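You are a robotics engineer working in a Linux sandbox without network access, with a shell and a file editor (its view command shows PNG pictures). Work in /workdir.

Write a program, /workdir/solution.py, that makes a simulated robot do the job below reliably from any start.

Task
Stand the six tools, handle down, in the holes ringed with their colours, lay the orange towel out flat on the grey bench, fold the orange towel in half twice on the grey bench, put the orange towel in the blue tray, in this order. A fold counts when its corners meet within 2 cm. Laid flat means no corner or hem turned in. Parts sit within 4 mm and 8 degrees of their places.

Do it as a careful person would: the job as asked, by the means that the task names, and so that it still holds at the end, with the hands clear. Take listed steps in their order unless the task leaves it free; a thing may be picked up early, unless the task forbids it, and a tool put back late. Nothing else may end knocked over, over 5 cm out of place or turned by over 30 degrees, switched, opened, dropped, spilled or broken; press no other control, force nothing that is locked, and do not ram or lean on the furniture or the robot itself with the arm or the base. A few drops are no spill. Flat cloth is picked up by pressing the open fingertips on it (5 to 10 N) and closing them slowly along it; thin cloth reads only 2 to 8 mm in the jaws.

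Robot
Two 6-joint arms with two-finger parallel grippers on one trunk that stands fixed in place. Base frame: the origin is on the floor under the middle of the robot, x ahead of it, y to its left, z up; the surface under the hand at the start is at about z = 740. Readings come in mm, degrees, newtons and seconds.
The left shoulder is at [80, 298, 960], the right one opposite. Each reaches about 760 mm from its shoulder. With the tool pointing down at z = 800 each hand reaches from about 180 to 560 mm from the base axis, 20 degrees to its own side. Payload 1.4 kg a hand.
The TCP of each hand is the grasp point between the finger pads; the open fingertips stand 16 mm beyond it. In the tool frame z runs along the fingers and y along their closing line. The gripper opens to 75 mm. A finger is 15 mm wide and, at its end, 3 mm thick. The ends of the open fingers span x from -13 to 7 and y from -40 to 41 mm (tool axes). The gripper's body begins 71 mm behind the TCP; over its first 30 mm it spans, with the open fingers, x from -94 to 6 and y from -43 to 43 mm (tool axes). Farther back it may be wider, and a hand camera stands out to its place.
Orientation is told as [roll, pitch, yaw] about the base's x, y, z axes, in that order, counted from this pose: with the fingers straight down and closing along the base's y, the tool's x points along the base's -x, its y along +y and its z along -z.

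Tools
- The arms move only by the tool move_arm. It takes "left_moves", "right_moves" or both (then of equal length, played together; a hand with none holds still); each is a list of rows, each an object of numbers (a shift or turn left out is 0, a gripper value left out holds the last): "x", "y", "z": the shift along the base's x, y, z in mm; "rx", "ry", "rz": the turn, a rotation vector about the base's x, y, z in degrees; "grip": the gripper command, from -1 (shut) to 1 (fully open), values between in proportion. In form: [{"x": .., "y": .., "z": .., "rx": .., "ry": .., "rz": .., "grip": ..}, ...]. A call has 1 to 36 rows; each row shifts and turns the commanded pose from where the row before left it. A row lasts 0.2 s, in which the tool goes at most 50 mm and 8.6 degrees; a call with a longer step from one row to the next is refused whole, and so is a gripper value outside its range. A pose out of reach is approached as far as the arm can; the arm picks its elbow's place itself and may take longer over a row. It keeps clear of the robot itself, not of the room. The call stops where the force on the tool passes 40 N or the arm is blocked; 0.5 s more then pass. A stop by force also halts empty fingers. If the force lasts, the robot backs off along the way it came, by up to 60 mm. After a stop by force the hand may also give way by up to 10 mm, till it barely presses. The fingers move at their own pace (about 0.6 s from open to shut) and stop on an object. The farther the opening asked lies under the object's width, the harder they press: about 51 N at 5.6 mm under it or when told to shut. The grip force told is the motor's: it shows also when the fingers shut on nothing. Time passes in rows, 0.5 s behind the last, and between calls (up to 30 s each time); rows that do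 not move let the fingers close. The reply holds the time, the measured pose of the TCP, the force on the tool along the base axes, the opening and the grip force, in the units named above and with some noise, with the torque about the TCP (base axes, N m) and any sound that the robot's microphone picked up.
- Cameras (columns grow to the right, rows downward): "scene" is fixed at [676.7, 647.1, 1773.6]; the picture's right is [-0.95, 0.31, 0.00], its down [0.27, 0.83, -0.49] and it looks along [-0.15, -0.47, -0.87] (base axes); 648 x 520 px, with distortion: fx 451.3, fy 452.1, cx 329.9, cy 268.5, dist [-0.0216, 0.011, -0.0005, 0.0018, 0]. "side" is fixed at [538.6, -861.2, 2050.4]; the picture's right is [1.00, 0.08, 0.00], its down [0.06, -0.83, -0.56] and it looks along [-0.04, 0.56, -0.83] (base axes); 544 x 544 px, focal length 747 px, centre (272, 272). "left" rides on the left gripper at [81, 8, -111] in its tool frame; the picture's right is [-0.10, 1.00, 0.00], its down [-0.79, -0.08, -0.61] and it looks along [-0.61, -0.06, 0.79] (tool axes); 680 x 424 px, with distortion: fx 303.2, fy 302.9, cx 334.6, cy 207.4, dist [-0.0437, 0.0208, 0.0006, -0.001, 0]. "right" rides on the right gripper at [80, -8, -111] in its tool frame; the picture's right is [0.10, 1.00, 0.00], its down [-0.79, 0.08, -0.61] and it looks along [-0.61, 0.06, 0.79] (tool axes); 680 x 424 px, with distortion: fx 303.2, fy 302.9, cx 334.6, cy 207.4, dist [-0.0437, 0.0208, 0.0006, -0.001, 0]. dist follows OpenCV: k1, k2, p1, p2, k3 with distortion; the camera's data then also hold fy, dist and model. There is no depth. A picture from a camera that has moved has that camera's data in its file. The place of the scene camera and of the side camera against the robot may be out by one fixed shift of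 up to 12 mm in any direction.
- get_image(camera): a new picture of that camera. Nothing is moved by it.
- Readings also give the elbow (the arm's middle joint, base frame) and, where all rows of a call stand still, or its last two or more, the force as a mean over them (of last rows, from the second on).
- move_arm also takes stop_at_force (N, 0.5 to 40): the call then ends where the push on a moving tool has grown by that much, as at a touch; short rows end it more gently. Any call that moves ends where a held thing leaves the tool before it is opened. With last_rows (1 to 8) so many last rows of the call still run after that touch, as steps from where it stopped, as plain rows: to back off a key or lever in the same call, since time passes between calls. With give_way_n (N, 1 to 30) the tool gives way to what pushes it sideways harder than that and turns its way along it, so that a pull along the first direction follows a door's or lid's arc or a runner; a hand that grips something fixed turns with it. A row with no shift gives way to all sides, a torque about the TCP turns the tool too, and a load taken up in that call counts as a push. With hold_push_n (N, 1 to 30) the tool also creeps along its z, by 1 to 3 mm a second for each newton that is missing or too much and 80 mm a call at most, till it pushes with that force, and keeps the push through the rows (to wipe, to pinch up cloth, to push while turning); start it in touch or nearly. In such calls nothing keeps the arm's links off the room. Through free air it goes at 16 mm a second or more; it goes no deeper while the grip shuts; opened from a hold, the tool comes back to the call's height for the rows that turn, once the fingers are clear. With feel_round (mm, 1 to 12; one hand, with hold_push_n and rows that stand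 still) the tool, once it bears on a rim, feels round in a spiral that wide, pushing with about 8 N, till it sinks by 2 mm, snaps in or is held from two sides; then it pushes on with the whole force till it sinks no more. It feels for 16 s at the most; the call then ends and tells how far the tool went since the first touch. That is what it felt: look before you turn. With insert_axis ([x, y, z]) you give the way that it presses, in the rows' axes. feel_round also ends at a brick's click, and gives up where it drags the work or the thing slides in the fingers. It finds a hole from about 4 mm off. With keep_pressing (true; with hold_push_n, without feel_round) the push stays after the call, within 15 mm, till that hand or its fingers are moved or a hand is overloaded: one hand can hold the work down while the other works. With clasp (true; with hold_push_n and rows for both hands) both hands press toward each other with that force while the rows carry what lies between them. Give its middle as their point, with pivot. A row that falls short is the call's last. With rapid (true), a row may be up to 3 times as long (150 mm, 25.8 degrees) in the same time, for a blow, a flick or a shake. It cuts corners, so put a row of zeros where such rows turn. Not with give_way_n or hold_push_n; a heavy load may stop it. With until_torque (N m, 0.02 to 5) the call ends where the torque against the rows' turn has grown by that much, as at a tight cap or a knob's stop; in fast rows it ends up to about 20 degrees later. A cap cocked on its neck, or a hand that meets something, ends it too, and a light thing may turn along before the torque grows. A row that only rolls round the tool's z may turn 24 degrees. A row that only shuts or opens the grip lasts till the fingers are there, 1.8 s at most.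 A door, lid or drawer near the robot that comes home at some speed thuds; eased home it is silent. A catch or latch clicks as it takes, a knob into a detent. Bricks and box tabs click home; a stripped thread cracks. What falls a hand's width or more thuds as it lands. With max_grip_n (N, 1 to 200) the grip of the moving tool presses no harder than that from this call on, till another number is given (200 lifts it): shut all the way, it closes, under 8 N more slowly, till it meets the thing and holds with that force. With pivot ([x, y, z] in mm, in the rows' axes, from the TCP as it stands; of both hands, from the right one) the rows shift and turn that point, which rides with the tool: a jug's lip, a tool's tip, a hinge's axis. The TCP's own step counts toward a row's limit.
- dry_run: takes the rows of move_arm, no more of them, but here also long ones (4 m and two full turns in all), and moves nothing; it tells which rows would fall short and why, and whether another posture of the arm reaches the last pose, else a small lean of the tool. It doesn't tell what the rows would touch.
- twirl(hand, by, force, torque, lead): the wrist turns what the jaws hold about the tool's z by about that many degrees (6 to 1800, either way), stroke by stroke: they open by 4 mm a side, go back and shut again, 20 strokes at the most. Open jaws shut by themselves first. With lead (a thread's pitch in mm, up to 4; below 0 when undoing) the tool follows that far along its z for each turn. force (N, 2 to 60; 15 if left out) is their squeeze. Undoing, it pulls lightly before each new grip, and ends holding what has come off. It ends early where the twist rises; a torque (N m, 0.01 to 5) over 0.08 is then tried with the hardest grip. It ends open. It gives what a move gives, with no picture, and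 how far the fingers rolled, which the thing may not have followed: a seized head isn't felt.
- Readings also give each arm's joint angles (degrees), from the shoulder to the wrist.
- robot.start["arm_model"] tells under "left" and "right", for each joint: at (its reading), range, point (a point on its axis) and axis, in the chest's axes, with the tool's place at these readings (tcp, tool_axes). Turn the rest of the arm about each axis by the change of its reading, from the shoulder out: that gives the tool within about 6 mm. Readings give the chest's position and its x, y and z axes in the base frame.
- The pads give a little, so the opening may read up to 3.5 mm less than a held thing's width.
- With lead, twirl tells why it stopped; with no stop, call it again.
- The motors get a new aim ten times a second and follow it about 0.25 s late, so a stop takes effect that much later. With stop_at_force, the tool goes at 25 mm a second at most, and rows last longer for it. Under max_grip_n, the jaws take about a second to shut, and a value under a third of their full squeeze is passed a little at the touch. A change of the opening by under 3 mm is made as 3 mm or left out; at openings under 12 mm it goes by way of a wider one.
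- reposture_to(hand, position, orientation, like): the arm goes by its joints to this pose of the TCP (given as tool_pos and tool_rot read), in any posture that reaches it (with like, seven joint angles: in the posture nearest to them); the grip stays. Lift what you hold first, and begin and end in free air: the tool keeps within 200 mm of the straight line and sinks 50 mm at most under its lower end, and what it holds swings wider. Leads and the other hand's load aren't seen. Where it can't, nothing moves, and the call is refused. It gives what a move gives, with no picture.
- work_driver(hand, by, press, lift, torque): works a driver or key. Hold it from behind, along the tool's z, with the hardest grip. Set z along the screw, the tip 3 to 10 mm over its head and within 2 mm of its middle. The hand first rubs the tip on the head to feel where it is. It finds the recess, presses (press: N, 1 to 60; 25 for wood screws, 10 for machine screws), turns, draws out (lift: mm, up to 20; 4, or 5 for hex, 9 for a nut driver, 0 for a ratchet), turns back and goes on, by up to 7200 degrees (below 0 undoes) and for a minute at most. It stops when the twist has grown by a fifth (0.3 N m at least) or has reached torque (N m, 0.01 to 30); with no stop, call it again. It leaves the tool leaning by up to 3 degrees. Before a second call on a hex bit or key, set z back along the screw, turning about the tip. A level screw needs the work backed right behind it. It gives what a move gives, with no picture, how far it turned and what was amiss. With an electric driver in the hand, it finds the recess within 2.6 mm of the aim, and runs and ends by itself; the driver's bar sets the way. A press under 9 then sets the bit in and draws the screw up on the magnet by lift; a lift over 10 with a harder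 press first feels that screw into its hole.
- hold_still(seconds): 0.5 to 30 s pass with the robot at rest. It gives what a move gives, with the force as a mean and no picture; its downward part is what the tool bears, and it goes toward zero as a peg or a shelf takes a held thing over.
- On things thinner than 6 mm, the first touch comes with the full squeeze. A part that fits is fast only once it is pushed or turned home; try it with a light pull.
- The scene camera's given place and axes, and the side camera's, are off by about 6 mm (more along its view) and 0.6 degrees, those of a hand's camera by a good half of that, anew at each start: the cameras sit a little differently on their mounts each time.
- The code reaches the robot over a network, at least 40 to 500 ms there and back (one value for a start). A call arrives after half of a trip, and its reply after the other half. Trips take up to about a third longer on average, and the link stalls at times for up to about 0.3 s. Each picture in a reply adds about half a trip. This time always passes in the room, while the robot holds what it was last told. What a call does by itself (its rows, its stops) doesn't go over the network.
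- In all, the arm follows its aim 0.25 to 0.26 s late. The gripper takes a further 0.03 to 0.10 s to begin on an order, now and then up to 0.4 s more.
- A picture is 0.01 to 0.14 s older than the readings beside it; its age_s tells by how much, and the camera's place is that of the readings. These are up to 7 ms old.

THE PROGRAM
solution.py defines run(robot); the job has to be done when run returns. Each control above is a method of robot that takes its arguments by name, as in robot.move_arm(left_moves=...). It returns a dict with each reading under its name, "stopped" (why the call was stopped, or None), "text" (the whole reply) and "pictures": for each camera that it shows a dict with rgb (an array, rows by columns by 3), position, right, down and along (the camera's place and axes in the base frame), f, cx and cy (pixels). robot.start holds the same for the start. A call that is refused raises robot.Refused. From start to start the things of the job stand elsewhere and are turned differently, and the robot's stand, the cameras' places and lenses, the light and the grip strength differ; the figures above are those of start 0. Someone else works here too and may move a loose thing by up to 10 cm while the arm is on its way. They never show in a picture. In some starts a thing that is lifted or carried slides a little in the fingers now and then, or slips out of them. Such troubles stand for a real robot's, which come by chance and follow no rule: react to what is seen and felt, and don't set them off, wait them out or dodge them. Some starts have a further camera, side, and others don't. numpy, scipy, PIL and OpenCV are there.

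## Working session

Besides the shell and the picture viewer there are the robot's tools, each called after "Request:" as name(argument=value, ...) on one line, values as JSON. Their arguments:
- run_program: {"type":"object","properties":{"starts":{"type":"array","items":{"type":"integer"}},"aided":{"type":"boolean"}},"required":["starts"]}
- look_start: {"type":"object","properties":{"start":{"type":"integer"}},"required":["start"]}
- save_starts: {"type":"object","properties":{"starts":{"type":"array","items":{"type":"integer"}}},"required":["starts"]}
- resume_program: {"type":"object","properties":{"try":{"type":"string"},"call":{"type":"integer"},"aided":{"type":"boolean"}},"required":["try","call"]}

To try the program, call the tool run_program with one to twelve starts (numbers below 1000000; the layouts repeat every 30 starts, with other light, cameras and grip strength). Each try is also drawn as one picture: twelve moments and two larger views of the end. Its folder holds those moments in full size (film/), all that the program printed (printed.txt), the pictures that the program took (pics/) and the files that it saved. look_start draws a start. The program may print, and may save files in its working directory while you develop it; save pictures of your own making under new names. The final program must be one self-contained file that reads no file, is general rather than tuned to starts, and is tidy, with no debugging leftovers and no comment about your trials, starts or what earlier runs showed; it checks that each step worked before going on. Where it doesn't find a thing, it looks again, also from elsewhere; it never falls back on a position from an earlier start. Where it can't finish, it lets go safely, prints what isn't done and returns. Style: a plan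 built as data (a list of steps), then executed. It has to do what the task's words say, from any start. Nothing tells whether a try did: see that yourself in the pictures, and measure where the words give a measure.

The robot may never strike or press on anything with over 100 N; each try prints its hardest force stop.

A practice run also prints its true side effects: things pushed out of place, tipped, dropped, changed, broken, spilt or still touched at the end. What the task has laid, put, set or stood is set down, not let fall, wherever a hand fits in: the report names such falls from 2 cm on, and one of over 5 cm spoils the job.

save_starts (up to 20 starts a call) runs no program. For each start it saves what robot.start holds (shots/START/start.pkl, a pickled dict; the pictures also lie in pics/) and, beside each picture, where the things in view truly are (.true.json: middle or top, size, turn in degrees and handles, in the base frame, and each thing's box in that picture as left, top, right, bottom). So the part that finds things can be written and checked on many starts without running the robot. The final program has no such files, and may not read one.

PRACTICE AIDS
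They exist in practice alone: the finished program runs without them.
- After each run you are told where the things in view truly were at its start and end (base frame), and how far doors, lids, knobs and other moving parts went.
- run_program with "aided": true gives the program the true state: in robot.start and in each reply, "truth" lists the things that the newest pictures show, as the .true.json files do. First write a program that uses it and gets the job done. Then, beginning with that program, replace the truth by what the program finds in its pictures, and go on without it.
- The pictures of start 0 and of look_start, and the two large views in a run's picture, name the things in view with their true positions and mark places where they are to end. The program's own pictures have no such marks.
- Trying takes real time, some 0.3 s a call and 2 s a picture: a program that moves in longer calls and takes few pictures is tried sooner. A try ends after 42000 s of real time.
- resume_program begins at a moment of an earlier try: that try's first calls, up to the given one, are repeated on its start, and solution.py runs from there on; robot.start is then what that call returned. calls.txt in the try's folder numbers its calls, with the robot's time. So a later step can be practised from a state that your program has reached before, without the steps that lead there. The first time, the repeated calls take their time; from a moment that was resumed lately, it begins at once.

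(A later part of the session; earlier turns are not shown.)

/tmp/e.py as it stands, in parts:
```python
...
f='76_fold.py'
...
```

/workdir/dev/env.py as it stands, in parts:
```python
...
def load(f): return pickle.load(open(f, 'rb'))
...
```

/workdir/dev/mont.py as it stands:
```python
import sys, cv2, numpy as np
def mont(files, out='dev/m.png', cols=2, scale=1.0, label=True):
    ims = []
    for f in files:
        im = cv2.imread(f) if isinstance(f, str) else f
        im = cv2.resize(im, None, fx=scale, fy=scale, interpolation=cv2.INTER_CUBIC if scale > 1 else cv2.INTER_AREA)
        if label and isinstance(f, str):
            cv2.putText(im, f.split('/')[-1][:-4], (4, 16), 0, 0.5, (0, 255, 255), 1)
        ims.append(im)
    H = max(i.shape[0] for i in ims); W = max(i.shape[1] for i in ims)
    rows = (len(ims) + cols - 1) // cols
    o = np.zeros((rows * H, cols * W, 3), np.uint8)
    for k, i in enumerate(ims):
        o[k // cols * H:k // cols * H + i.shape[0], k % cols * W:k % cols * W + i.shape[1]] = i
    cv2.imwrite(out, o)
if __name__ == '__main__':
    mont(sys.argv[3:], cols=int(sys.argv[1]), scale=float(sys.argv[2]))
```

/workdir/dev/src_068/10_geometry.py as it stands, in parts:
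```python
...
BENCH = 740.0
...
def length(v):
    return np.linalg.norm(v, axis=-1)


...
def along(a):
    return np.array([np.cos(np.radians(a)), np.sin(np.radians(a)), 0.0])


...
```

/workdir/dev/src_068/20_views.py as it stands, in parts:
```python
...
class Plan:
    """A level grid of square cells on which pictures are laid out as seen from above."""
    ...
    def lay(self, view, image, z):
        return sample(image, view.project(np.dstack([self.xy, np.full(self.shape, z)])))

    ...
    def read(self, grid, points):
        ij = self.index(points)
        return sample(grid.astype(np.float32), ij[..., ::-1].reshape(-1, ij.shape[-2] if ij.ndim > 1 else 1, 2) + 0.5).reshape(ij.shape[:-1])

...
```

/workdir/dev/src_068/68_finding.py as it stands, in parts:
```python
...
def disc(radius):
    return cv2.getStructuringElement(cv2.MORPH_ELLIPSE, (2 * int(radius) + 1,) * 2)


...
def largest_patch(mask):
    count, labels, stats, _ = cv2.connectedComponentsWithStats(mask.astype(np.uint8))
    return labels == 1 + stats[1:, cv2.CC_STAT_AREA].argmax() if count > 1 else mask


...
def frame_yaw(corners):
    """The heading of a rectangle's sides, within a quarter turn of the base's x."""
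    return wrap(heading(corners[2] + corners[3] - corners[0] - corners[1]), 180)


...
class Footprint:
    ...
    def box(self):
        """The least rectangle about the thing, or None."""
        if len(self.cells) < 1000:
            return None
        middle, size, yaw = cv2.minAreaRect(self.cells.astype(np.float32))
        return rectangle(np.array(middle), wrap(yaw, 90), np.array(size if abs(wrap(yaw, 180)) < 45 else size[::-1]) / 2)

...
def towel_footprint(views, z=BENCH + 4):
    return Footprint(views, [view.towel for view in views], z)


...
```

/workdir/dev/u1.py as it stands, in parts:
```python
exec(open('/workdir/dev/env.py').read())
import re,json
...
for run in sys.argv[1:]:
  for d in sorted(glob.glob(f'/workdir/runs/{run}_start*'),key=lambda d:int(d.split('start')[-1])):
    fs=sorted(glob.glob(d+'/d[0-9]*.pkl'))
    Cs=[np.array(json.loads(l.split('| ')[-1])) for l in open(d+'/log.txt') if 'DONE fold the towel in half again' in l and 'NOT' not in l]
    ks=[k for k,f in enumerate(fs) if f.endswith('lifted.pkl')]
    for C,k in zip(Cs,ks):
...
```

View /workdir/dev/m.png

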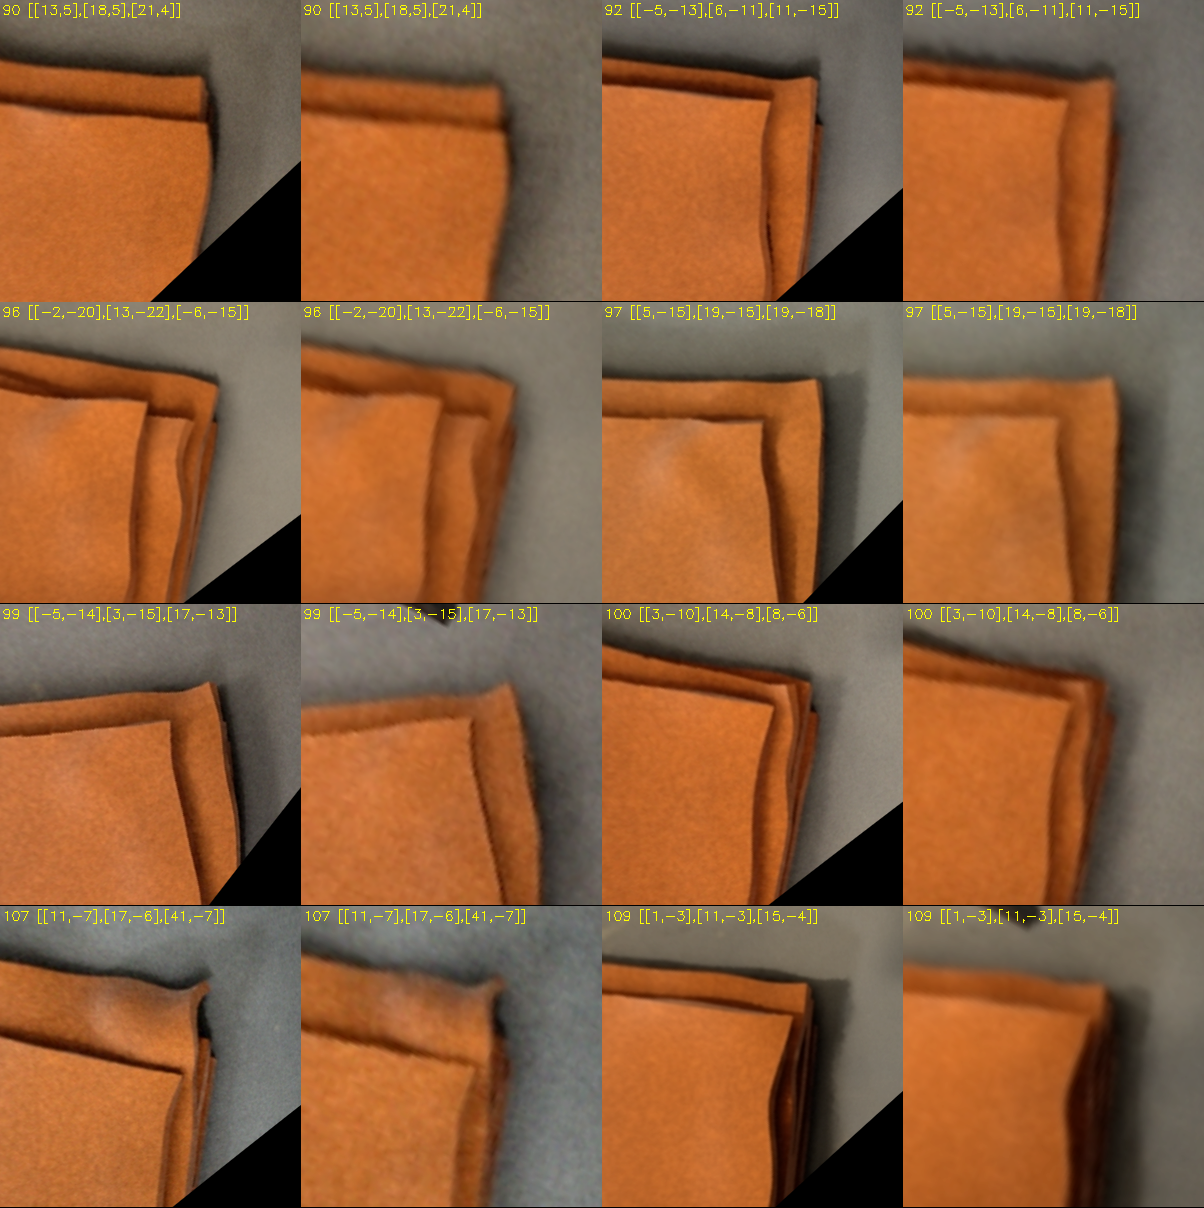

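```bash
cd /workdir; cat > dev/u2.py <<'E'
exec(open('/workdir/dev/env.py').read())
import re,json
def corner_gap(view, corner, outward, floor, top, show=None):
    plan = Plan(corner[:2] - 100, corner[:2] + 100, 1.0)
    level = cv2.GaussianBlur(plan.lay(view, np.log(view.rgb[..., 0] + 10.0).astype(np.float32), top), (0, 0), 1.0)
    even = length(np.dstack(np.gradient(level))) < float(os.environ.get('TH',0.02))
    masks = [plan.lay(view, view.towel.astype(np.float32), z) > 0.5 for z in (top, (floor + top) / 2)]
    near = length(plan.xy - corner[:2]) < 100
    ends = []
    for mask in (masks[0] & even, masks[1]):
        part = largest_patch(cv2.morphologyEx((mask & near).astype(np.uint8), cv2.MORPH_OPEN, disc(4)))
        cells = plan.xy[part]
        out = cells @ along(outward)[:2]
        ends.append(cells[out > out.max() - 2].mean(0))
        if show is not None: show.append((plan,part,ends[-1]))
    return ends[1] - ends[0]
ims=[]
for run in sys.argv[1:]:
  for d in sorted(glob.glob(f'/workdir/runs/{run}_start*'),key=lambda d:int(d.split('start')[-1])):
    fs=sorted(glob.glob(d+'/d[0-9]*.pkl'))
    Cs=[np.array(json.loads(l.split('| ')[-1])) for l in open(d+'/log.txt') if 'DONE fold the towel in half again' in l and 'NOT' not in l]
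    Ts=[np.array(json.loads(l.split('| ')[-1])) for l in open(d+'/log.txt') if 'DONE put the towel' in l]
    ks=[k for k,f in enumerate(fs) if f.endswith('lifted.pkl')]
    for C,T,k in zip(Cs,Ts,ks):
        vs=[(load(fs[k-1])[0],C,2,45,0)]+[(w,C,2,45,0) for w in load(fs[k-2]) if w.name=='right']+[(load(f)[0],T,1,-135,4) for f in fs[k:k+3] if f.endswith('intray.pkl')]
        for v,C,kk,out,fl in vs:
            fp=towel_footprint([v],BENCH+20); b=fp.box()
            if kk==2: out=frame_yaw(b)-45
            else: out=frame_yaw(b)-135
            c=b[kk]; show=[]
            g=corner_gap(v,c,out,BENCH+fl,BENCH+fl+24,show)
            plan=show[0][0]
            im=plan.lay(v,v.rgb[...,::-1].copy(),BENCH+24+fl)
            im=np.clip(im*(200/np.percentile(im[show[1][1]][:,2],80)),0,255).astype(np.uint8)
            for (p,part,e),col in zip(show,((0,255,0),(255,0,0))):
                cv2.drawContours(im,cv2.findContours(part.astype(np.uint8),cv2.RETR_LIST,1)[0],-1,col,1)
            im=np.ascontiguousarray(im[::-1,::-1])
            rel=(C-C[2])[[0,1,3],:2].round().astype(int).tolist()
            cv2.putText(im,d.split('start')[-1],(2,14),0,0.45,(0,255,255),1)
            ims.append(im)
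            print(d[-3:],kk,g,round(length(g)),rel,round(cdist(C[:,:2],C[:,:2]).max()))
mont(ims,'/workdir/dev/m.png',6,1.0)
E
python3 dev/u2.py 068
```

```text
t90 2 [26.  1.] 26 [[13, 5], [18, 5], [21, 4]] 21
t90 2 [27.5  1.7] 28 [[13, 5], [18, 5], [21, 4]] 21
t90 1 [ 10.7 -19.8] 23 [[27, 6], [17, -11], [14, -15]] 28
t92 2 [ 17. -19.] 25 [[-5, -13], [6, -11], [11, -15]] 19
t92 2 [ 17.5 -19.4] 26 [[-5, -13], [6, -11], [11, -15]] 19
t92 1 [-12.2 -11.9] 17 [[-7, 22], [-7, 3], [-8, -6]] 28
t96 2 [ 16.2 -27.9] 32 [[-2, -20], [13, -22], [-6, -15]] 26
t96 2 [ 14.5 -30.7] 34 [[-2, -20], [13, -22], [-6, -15]] 26
t96 1 [-17. -17.] 24 [[-19, 6], [-15, -16], [-18, -1]] 22
t97 2 [ 24.5 -23.4] 34 [[5, -15], [19, -15], [19, -18]] 26
t97 2 [ 23.3 -23.9] 33 [[5, -15], [19, -15], [19, -18]] 26
t97 1 [-13.3 -23.9] 27 [[-13, 3], [-12, -15], [-12, -17]] 21
t99 2 [ 21.9 -17.4] 28 [[-5, -14], [3, -15], [17, -13]] 22
t99 2 [ 22.5 -18.5] 29 [[-5, -14], [3, -15], [17, -13]] 22
t99 1 [-11.2 -12.9] 17 [[-12, 17], [-12, 4], [-7, -10]] 27
100 2 [ 17.4 -15.8] 24 [[3, -10], [14, -8], [8, -6]] 16
100 2 [ 16.3 -15.8] 23 [[3, -10], [14, -8], [8, -6]] 16
100 1 [-6.  -9.6] 11 [[4, 16], [-1, -5], [-5, -6]] 24
107 2 [ 41. -10.] 42 [[11, -7], [17, -6], [41, -7]] 42
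107 2 [ 41.3 -13.7] 44 [[11, -7], [17, -6], [41, -7]] 42
107 1 [-24. -17.] 29 [[72, 178], [-4, -28], [-11, -50]] 243
109 2 [19.9 -8.1] 21 [[1, -3], [11, -3], [15, -4]] 16
109 2 [ 18.4 -10.3] 21 [[1, -3], [11, -3], [15, -4]] 16
109 1 [  4.6 -17.6] 18 [[11, 15], [7, -5], [10, -12]] 27
```

View /workdir/dev/m.png

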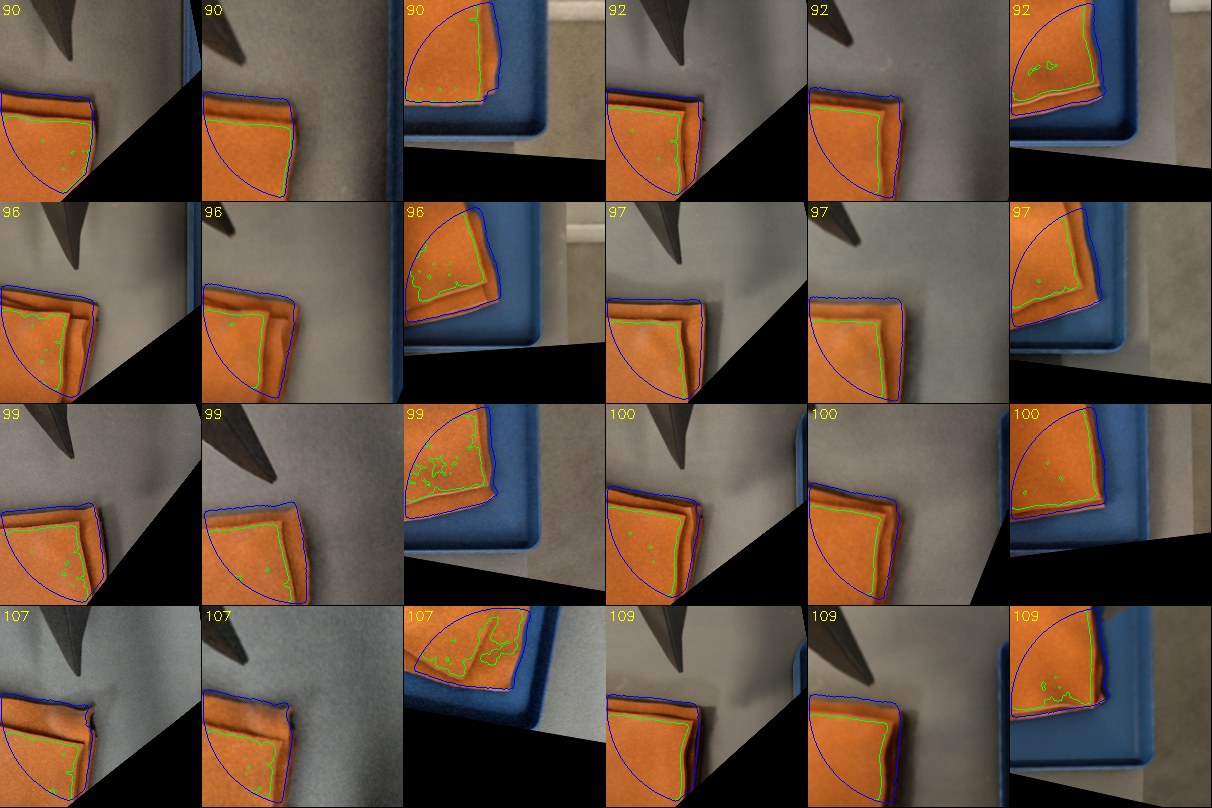

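```bash
cd /workdir; python3 dev/v.py 068 | cut -c1-420; python3 dev/s2.py 068
```

```text
90: tray |0.28 R2:1/f0.19/w3.5 trail405 L0:5/f0.12/w4.5 S470>460 flaps L3:53/f0.28/w4.2 A2(80,81 w291 z16 69%) |0.7 L0:9/f0.24/w4.5 R1:5/f0.11/w4.5 T3(248,371 w241 z7 69%) |0.73 L0:3/f0.24/w7.0 R1:4/f0.07/w4.5 T3(413,375 w295 z8 90%) |0.93 |0.98 <DONE #187 t373 1.0 760.0 [289. 513. 418. 409. 501. 298.]>
    pinch/w5.4,4.5 <DONE #210 t410 0.52 754.0 [289. 300.   4.  11. 285. 296.]>
    <DONE #225 t440 0.51 755.0 [291. 300.   4.   9. 287. 296.]>
    pinch/w7.7,8.6 <DONE #249 t476 0.28 772.0 [ 3. 19.  5. 21.  8. 14.]>
    pinch/w9.0 <DONE #272 t521 0.27 779.0 [ 5. 20. 20. 21. 25. 28.]>
    tray
92: |0.3 R2:18/f0.12/w3.3 trail372 L0:44/f0.35/w7.0 S470>451 flaps R3:14/f0.06/w4.8 A2(325,179 w148 z50 49%) |0.54 pinch/w2.4 trail325 L0:8/f0.13/w4.8 REPLY {'stopped': 'stopped in row 4 (right hand): the held thing left the t !the towel is not in the right hand!
    |0.35 pinch/w8.4 trail212 L0:104/f0.22/w6.4 S285>275 S380>312 trail240 R2:11/f0.14/w4.6 S380>375 S470>427 flaps L3:8/f0.13/w4.2 A2(83,58 w296 z10 71%) |0.71 L0:8/f0.06/w2.9 R1:6/f0.05/w4.6 T3(425,395 w293 z9 96%) |0.97 |0.99 <DONE #256 t503 1.0 754.0 [288. 504. 412. 407. 501. 294.]>
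    pinch/w3.5,4.4 <DONE #280 t539 0.52 761.0 [284. 304.  10.  22. 274. 294.]>
    <DONE #295 t569 0.52 761.0 [288. 307.  10.  22. 278. 297.]>
    pinch/w7.5,4.4 <DONE #321 t605 0.28 771.0 [ 6. 13. 11. 19. 16. 14.]>
    pinch/w8.8 <DONE #343 t649 0.25 789.0 [ 9.  8. 19. 10. 28. 23.]>
94: |0.3 R2:10/f0.18/w3.1 trail324 L0:39/f0.16/w6.7 S380>373 S470>437 flaps L3:13/f0.23/w7.0 A2(104,113 w203 z7 51%) |0.53 pinch/w9.0 trail209 L0:55/f0.22/w4.9 S285>277 S380>337 trail285 R2:90/f0.80/w6.5 S380>360 trail251 L0:48/f0.30/w6.1 S380>339 !the towel does not hang out!
    |0.25 pinch/w3.2 trail213 L2:45/f0.34/w8.8 S285>273 S380>314 trail222 R1:81/f0.26/w4.1 S285>269 S380>302 trail211 L2:42/f0.80/w7.6 S285>277 S380>317 !the towel does not hang out!
    |0.25 !it does not come to lie flat! <NOT #258 t600 0.25 810.0 [194.  98. 182.  96.  22.  86.]>
95: tray |0.28 R2:13/f0.10/w3.2 trail404 L0:13/f0.09/w0.7 !the towel is not in the left hand!
    REPLY {'stopped': 'stopped in row 5 (left hand): the held thing left the to !put down an arm does not get through!
    |0.56 pinch/w4.3 trail251 L2:23/f0.07/w3.6 S285>272 S380>366 S470>432 flaps R3:4/f0.07/w3.8 A2(45,47 w297 z3 76%) |0.76 L1:8/f0.11/w4.0 R0:9/f0.05/w4.1 T3(411,376 w296 z3 93%) |0.96 |1.0 <DONE #197 t374 0.99 751.0 [291. 504. 410. 412. 505. 295.]>
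    pinch/w4.3,4.5 <DONE #221 t412 0.52 764.0 [288. 279.  18.  18. 303. 295.]>
    <NOT #235 t441 0.5 764.0 [290. 281.  19.  17. 305. 296.]>
    |0.5 pinch/w7.4 trail175 L1:146/f0.10/w4.3 S285>261 trail229 R0:12/f0.08/w0.0 !the towel is not in the right hand!
    |0.24 !it does not come to lie flat! <NOT #300 t570 0.24 801.0 [ 45. 106. 184.  74. 146. 168.]>
96: |0.3 R2:3/f0.09/w3.1 trail340 L0:69/f0.25/w7.7 S380>374 S470>441 flaps L3:6/f0.14/w3.7 A2(67,59 w296 z16 74%) |0.74 L0:1/f0.03/w4.1 R1:1/f0.13/w4.4 T3(384,352 w288 z7 85%) |0.87 |0.98 <DONE #142 t313 0.99 754.0 [290. 506. 411. 409. 501. 294.]>
    pinch/w4.2,3.6 <DONE #166 t359 0.51 760.0 [282. 307.  13.  29. 269. 294.]>
    <DONE #181 t393 0.51 761.0 [284. 307.  14.  28. 270. 293.]>
    pinch/w8.0,5.4 <DONE #204 t434 0.27 776.0 [20. 26. 15. 16.  6. 20.]>
    pinch/w7.8 <DONE #228 t488 0.26 784.0 [15. 22. 22. 18.  7. 20.]>
97: tray |0.3 R2:9/f0.12/w3.5 trail375 L0:51/f0.17/w4.1 S470>455 flaps L3:8/f0.16/w4.9 A2(82,57 w298 z9 76%) |0.76 L0:7/f0.05/w4.1 R1:5/f0.09/w4.1 T3(415,410 w294 z8 95%) |0.96 <DONE #146 t300 1.0 755.0 [288. 493. 400. 404. 499. 293.]>
    pinch/w5.5,4.1 <DONE #171 t344 0.51 759.0 [286. 307.  14.  26. 272. 293.]>
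    <DONE #187 t378 0.52 761.0 [290. 309.  14.  24. 276. 295.]>
    pinch/w8.7,4.1 <DONE #212 t419 0.27 780.0 [ 3. 24. 14. 26. 14. 16.]>
    pinch/w8.7 <DONE #235 t469 0.27 786.0 [ 2. 19. 18. 21. 20. 13.]>
    tray
99: tray |0.3 R2:11/f0.12/w3.5 trail409 L0:7/f0.18/w3.9 S470>459 flaps L3:13/f0.17/w4.7 A2(55,47 w292 z14 77%) |0.77 L0:3/f0.10/w3.5 R1:10/f0.15/w4.7 T3(408,429 w294 z7 97%) <DONE #138 t297 1.0 750.0 [291. 495. 399. 408. 503. 295.]>
    pinch/w3.9,4.7 <DONE #160 t339 0.51 762.0 [283. 302.   9.  24. 274. 293.]>
    <DONE #175 t373 0.51 761.0 [287. 306.  10.  23. 277. 296.]>
    pinch/w8.2,3.9 <DONE #199 t415 0.27 775.0 [14. 15.  8. 21. 22. 15.]>
    pinch/w8.6 <DONE #221 t467 0.27 780.0 [15. 13. 13. 12. 27. 21.]>
    tray
100: tray |0.3 R2:12/f0.10/w3.3 trail337 L0:87/f0.14/w7.2 S380>376 S470>445 flaps L3:12/f0.14/w5.0 A2(48,43 w296 z11 73%) |0.74 L0:7/f0.05/w3.3 R1:8/f0.08/w3.6 T3(413,338 w291 z11 91%) |0.92 <DONE #148 t283 0.97 757.0 [288. 488. 396. 394. 492. 291.]>
    pinch/w3.7,4.1 <DONE #172 t322 0.51 760.0 [291. 306.  12.  18. 280. 295.]>
    <DONE #187 t352 0.52 761.0 [288. 303.  11.  19. 277. 292.]>
    pinch/w8.9,7.6 <DONE #210 t387 0.27 775.0 [ 6. 16. 11. 10.  6. 10.]>
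    pinch/w8.2 <DONE #231 t430 0.26 778.0 [ 4.  5. 22.  8. 24. 16.]>
    tray
104: |0.3 R2:9/f0.08/w3.6 trail356 L0:54/f0.16/w4.3 S470>455 flaps L3:8/f0.15/w5.0 A2(67,53 w293 z16 79%) |0.79 L0:8/f0.05/w3.2 R1:6/f0.12/w4.3 T3(433,415 w294 z3 97%) |0.98 |0.98 <DONE #146 t299 1.0 755.0 [291. 502. 413. 409. 506. 292.]>
    pinch/w4.3,3.2 <NOT #168 t338 0.53 762.0 [289. 309.  14.  22. 275. 295.]>
    |0.53 pinch/w4.7 trail275 L3:8/f0.05/w4.7 S380>376 S470>444 flaps L0:10/f0.11/w4.0 A2(84,110 w294 z3 69%) |0.71 L3:7/f0.07/w3.6 R2:4/f0.10/w3.2 T3(422,428 w295 z7 98%) |1.0 !it does not come to lie flat! <NOT #259 t538 1.0 753.0 [295. 501. 406. 403. 496. 287.]>
105: |0.3 R2:19/f0.13/w4.6 trail317 L0:11/f0.06/w4.2 S380>373 S470>460 flaps L3:16/f0.12/w4.0 A2(71,51 w293 z15 77%) |0.81 L0:11/f0.07/w3.6 R1:16/f0.07/w4.0 T3(376,369 w295 z6 83%) |0.85 |0.97 <DONE #144 t288 0.99 754.0 [291. 503. 410. 408. 504. 296.]>
    pinch/w4.2,4.8 <NOT #170 t331 0.51 760.0 [288. 301.   6.  14. 282. 295.]>
    |0.51 pinch/w4.6 trail164 L0:11/f0.30/w0.0 !the towel is not in the left hand!
    |0.19 pinch/w7.8 trail200 L1:32/f0.18/w4.6 S285>274 S380>300 trail338 R3:17/f0.09/w4.0 S380>374 S470>453 flaps L2:34/f0.26/w5.0 A2(203,279 w324 z11 41%) |0.4 !it does not come to lie flat! <NOT #291 t586 0.4 783.0 [207. 285. 244. 324. 347.  97.]>
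107: |0.3 R2:9/f0.08/w4.0 trail375 L0:63/f0.38/w6.8 S470>446 flaps L3:2/f0.13/w4.7 A2(74,53 w295 z9 75%) |0.75 L0:6/f0.03/w2.9 R1:2/f0.10/w4.7 T3(416,397 w296 z3 95%) |0.97 |0.99 |1.0 <DONE #157 t300 1.0 752.0 [294. 507. 408. 408. 499. 294.]>
    pinch/w6.1,3.6 <DONE #182 t341 0.51 761.0 [289. 301.   7.  12. 282. 294.]>
    <DONE #198 t373 0.52 759.0 [290. 302.   7.  12. 284. 296.]>
    pinch/w8.6,6.5 <DONE #223 t411 0.28 778.0 [24. 18.  6. 42. 30. 13.]>
    pinch/w7.6 <NOT #247 t459 0.37 799.0 [ 23.  28. 220.  51. 243. 192.]>
    |0.37 pinch/w8.3 trail162 L3:57/f0.16/w6.5 S285>254 trail242 R2:67/f0.28/w4.7 S380>371 S470>439 flaps R2:59/f0.17/w4.3 A2(137,92 w297 z12 67%) |0.67 !it does not come to lie flat! <NOT #333 t639 0.67 781.0 [297. 347. 172. 202. 343. 283.]>
109: tray |0.3 R2:30/f0.17/w3.0 trail384 L0:43/f0.23/w4.9 S470>459 flaps L3:24/f0.08/w3.8 A2(69,38 w291 z14 76%) |0.76 L0:13/f0.07/w4.9 R1:14/f0.11/w4.6 T3(393,380 w295 z16 89%) |0.93 <DONE #139 t267 1.0 757.0 [287. 501. 405. 403. 493. 293.]>
    pinch/w6.8,3.4 <DONE #162 t304 0.52 755.0 [290. 303.  10.  13. 280. 292.]>
    <DONE #178 t336 0.52 754.0 [291. 304.  10.  13. 281. 294.]>
    pinch/w11.8,7.4 <DONE #202 t371 0.27 772.0 [ 4. 11. 10. 16. 14.  3.]>
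    pinch/w8.6 <DONE #225 t416 0.26 778.0 [ 8.  9. 20. 16. 27. 19.]>
    tray
FOLD 1
068:90  D held L[21,-24] 5.4 R[22,24] 4.5 miss L[1,-2] R[2,-1] gap 238>250 | down A[-40,4,22] B[-34,27,52] | end A[0,4,14] B[2,11,10]
068:92  D held L[24,-25] 3.5 R[19,24] 4.4 miss L[1,-1] R[1,0] gap 234>241 | down A[-38,-2,39] B[-31,44,50] | end A[-2,10,6] B[12,19,4]
068:95  D held L[22,-23] 4.3 R[20,26] 4.5 miss L[0,-1] R[4,-1] gap 233>246 | down A[-44,7,17] B[-36,15,20] | end A[-16,8,24] B[9,16,20]
068:96  D held L[24,-23] 4.2 R[20,26] 3.6 miss L[0,-1] R[2,1] gap 237>244 | down A[-37,-1,40] B[-32,46,49] | end A[0,13,6] B[17,24,3]
068:97  D held L[22,-24] 5.5 R[21,23] 4.1 miss L[1,-3] R[1,1] gap 239>248 | down A[-40,10,25] B[-36,32,34] | end A[1,14,14] B[16,21,7]
068:99  D held L[18,-26] 3.9 R[22,19] 4.7 miss L[1,-1] R[2,1] gap 245>252 | down A[-39,7,23] B[-35,31,55] | end A[0,9,14] B[14,20,3]
068:100  D held L[23,-23] 3.7 R[17,24] 4.1 miss L[0,-2] R[-1,0] gap 233>242 | down A[-35,1,38] B[-25,33,43] | end A[-2,12,9] B[11,14,5]
068:104  N held L[23,-19] 4.3 R[23,23] 3.2 miss L[0,-2] R[1,1] gap 246>255 | down A[-36,8,45] B[-34,31,42] | end A[-2,14,5] B[8,20,9]
068:105  N held L[21,-22] 4.2 R[25,22] 4.8 miss L[1,-1] R[-2,1] gap 240>254 | down A[-38,7,20] B[-32,18,47] | end A[-2,6,13] B[4,13,10]
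068:107  D held L[22,-24] 6.1 R[23,22] 3.6 miss L[1,0] R[1,0] gap 243>248 | down A[-41,5,29] B[-36,24,36] | end A[-2,7,8] B[0,12,11]
068:109  D held L[20,-22] 6.8 R[25,20] 3.4 miss L[0,-2] R[0,1] gap 233>249 | down A[-40,6,26] B[-37,31,49] | end A[-1,10,12] B[2,13,10]
FOLD 2
068:90  D held L[34,-27] 7.7 R[28,25] 8.6 miss L[-1,-1] R[1,2] gap 148>156 | down B2[-20,11,49] B1[-24,14,39] | end A2[5,0] B2[8,-1,16] B1[-13,-5,21]
068:92  D held L[34,-26] 7.5 R[28,22] 4.4 miss L[-1,-1] R[1,1] gap 135>143 | down B2[-17,7,49] B1[-19,16,41] | end A2[11,2] B2[16,-2,18] B1[5,13,24]
068:96  D held L[32,-23] 8.0 R[26,22] 5.4 miss L[-1,-2] R[0,1] gap 152>160 | down B2[-15,9,31] B1[-13,20,37] | end A2[15,-2] B2[-4,5,21] B1[2,20,25]
068:97  D held L[32,-25] 8.7 R[32,24] 4.1 miss L[-2,-1] R[1,2] gap 137>145 | down B2[-16,2,45] B1[-20,11,32] | end A2[14,0] B2[14,-3,18] B1[-5,15,28]
068:99  D held L[28,-23] 8.2 R[27,20] 3.9 miss L[1,-2] R[1,0] gap 147>155 | down B2[-16,2,52] B1[-22,10,34] | end A2[8,-1] B2[22,1,17] B1[5,14,25]
068:100  D held L[35,-25] 8.9 R[30,24] 7.6 miss L[-1,-1] R[2,1] gap 138>146 | down B2[-25,13,37] B1[-23,15,30] | end A2[11,2] B2[5,4,24] B1[-3,10,24]
068:107  D held L[33,-24] 8.6 R[34,27] 6.5 miss L[0,-1] R[0,1] gap 134>142 | down B2[-21,12,41] B1[-26,11,23] | end A2[6,1] B2[30,0,10] B1[-11,7,22]
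068:109  D held L[32,-25] 11.8 R[32,24] 7.4 miss L[0,-1] R[2,1] gap 141>149 | down B2[-16,4,46] B1[-19,6,41] | end A2[10,0] B2[14,-1,16] B1[-1,3,22]
```

```bash
cd /workdir; BOX="(190,-330),(690,270)" python3 dev/top.py 068 trail,over scene 6 0.42 94; grep -E "tip |trail|shut|hang|stretch" runs/068_start94/log.txt | cut -c1-230 | sed -n 14,60p
```

```text
11
 231.7 #99   hang 75.1 7.7 | [[485,-42,868],[406,-73,1013],[357,-42,1232],[473,-118,1060]] 0.12
 242.8 #105   trail [ 296.  -146.8  933.1] [472. -34. 740.] -133.4 0.8 209.08 | [[460,-75,743],[360,-116,743],[249,-129,975],[336,-196,757]] 0.2
 249.1 #107   tip left [472. -34. 740.] -133.4 0.8 seen [490. -28. 740.] -145.66 0.22 | [[460,-75,743],[360,-116,743],[249,-129,975],[336,-196,757]] 0.2
 261.1 #113   shut [ 4.5 -5.7 11.3] [ 1.8 -1.9  4.3] 4.9 | [[487,-61,741],[357,-111,743],[249,-130,975],[339,-195,757]] 0.2
 269.2 #116   stretch 285 277.68 4.1 [ 5.4 -2.7  2.8] 6.5 [4.9 2.2 1.8] | [[496,168,996],[494,78,880],[480,-180,1043],[608,-170,884]] 0.22
 271.4 #117   stretch 380 337.42 4.3 [ 5.9 -5.3  3.5] 6.7 [5.  4.8 2.3] | [[501,191,989],[527,74,894],[478,-206,1042],[591,-169,885]] 0.21
 286.1 #122   hang 4.0 49.7 | [[384,104,1188],[377,65,1078],[453,28,801],[404,58,842]] 0.12
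 297.1 #128   trail [300.1 186.6 933.1] [528.  14. 740.] 135.6 0.8 285.88 | [[241,178,916],[264,191,784],[467,-50,744],[425,37,743]] 0.35
 303.2 #130   tip right [528.  14. 740.] 135.6 0.8 seen [526.  18. 740.] 136.13 0.8 | [[241,179,916],[264,192,784],[467,-50,744],[425,37,743]] 0.35
 313.6 #135   shut [-1.2 -0.8  0. ] [1.1 0.6 4.2] 6.5 | [[241,181,916],[264,195,784],[478,-53,743],[431,26,743]] 0.33
 322.3 #138   stretch 380 360.17 4.0 [ 5.4 -2.8  2.6] 4.3 [5.6 2.9 2.8] | [[487,193,993],[519,140,870],[461,-190,1009],[565,-180,893]] 0.24
 337.1 #143   hang 49.9 4.5 | [[484,-26,792],[374,-8,847],[403,27,1213],[432,-124,1062]] 0.12
 348.1 #149   trail [ 293.6 -149.   931. ] [504. -12. 740.] -136.31 0.8 251.06 | [[465,-30,743],[345,-61,743],[298,-73,925],[278,-207,782]] 0.28
 354.4 #151   tip left [504. -12. 740.] -136.31 0.8 seen [502.   2. 740.] -118.9 0.3 | [[465,-30,743],[345,-61,743],[298,-74,925],[278,-207,782]] 0.28
 365.3 #156   shut [5.9 3.  5.9] [-3.8  4.1  5. ] 6.1 | [[468,-21,742],[346,-64,743],[297,-74,925],[281,-207,781]] 0.29
 373.8 #159   stretch 380 339.85 5.4 [ 3.5 -4.1  0.5] 4.5 [5.3 5.  2.6] | [[550,149,978],[548,124,845],[461,-166,1012],[580,-134,908]] 0.23
 377.4 #161 TROUBLE the towel does not hang out | [[553,158,979],[563,189,839],[497,111,743],[546,179,743]] 0.13
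 411.1 #175   shut [ 5.5  3.  11.9] [-1.8 -1.3  5.2] 3.2 | [[528,17,752],[541,28,747],[511,61,743],[533,55,742]] 0.25
 424.5 #179   hang 75.1 2.9 | [[494,-73,1128],[459,-51,1028],[430,53,866],[352,-36,918]] 0.12
 435.9 #185   trail [ 292.3 -150.2  930.2] [446.  -2. 740.] -139.62 0.8 213.46 | [[344,-190,824],[384,-84,759],[405,-18,743],[337,-43,743]] 0.22
 441.9 #187   tip left [446.  -2. 740.] -139.62 0.8 seen [438.  14. 740.] -120.46 0.34 | [[344,-190,824],[384,-84,759],[405,-18,743],[337,-43,743]] 0.22
 454.4 #193   shut [ 3.2 -0.9  8.8] [-2.9  2.4  7.2] 8.8 | [[344,-193,824],[387,-84,749],[414,-5,742],[338,-43,743]] 0.2
 462.8 #196   stretch 285 273.23 8.5 [-5.3  0.5 -3.6] 2.5 [5.5 3.1 2.9] | [[589,-161,940],[568,-46,862],[550,133,995],[550,65,814]] 0.2
 464.9 #197   stretch 380 314.1 8.5 [ 5.4 -7.8  3.3] 2.5 [5.6 7.5 3. ] | [[582,-182,939],[566,-79,870],[552,150,996],[541,52,829]] 0.17
 479.6 #202   hang 7.9 49.7 | [[463,-8,839],[493,51,943],[421,68,1182],[470,96,1003]] 0.11
 491.0 #208   trail [303.3 186.3 931.2] [464.  32. 740.] 139.25 0.8 222.77 | [[396,21,743],[482,129,743],[284,177,893],[361,124,743]] 0.25
 497.1 #210   tip right [464.  32. 740.] 139.25 0.8 seen [478.  48. 740.] 160.83 0.26 | [[396,21,743],[482,129,743],[284,177,893],[361,124,743]] 0.25
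 509.2 #216   shut [1.9 1.5 9.8] [3.  2.2 5.4] 4.1 | [[404,24,743],[493,138,744],[287,177,892],[361,125,743]] 0.25
 518.4 #219   stretch 285 269.41 7.6 [-5.9 -0.1 -3.5] 4.0 [4.4 2.7 1.3] | [[490,-151,932],[542,-97,857],[552,135,996],[543,79,808]] 0.16
 520.4 #220   stretch 380 302.61 7.7 [ 3.6 -8.1  1.4] 4.1 [5.2 8.6 2.9] | [[481,-163,936],[558,-81,877],[556,146,995],[543,62,818]] 0.17
 535.7 #225   hang 49.7 4.0 | [[378,-8,1130],[403,1,1039],[466,-10,867],[432,14,901]] 0.13
 546.2 #231   trail [ 294.4 -148.2  931. ] [464. -22. 740.] -140.05 0.8 211.39 | [[262,-97,849],[258,-139,749],[498,-50,743],[346,-5,743]] 0.25
 552.5 #233   tip left [464. -22. 740.] -140.05 0.8 seen [464. -24. 740.] -141.04 0.8 | [[262,-98,849],[258,-139,748],[498,-50,743],[346,-5,743]] 0.25
 563.2 #238   shut [2.6 0.4 4.1] [ 2.  -1.8  4.9] 7.6 | [[261,-100,848],[258,-144,748],[477,-59,765],[345,-7,743]] 0.23
 571.9 #241   stretch 285 277.03 7.2 [-5.2  0.5 -3.9] 4.1 [5.5 2.1 2.5] | [[500,-152,928],[552,-84,863],[574,133,1069],[582,103,851]] 0.21
 574.1 #242   stretch 380 317.9 7.6 [ 5.6 -7.2  3.4] 4.1 [5.6 6.8 2.6] | [[498,-167,930],[573,-85,879],[573,152,1066],[585,88,855]] 0.19
 577.5 #244 TROUBLE the towel does not hang out | [[525,130,743],[578,72,749],[581,183,1065],[632,204,852]] 0.13
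```

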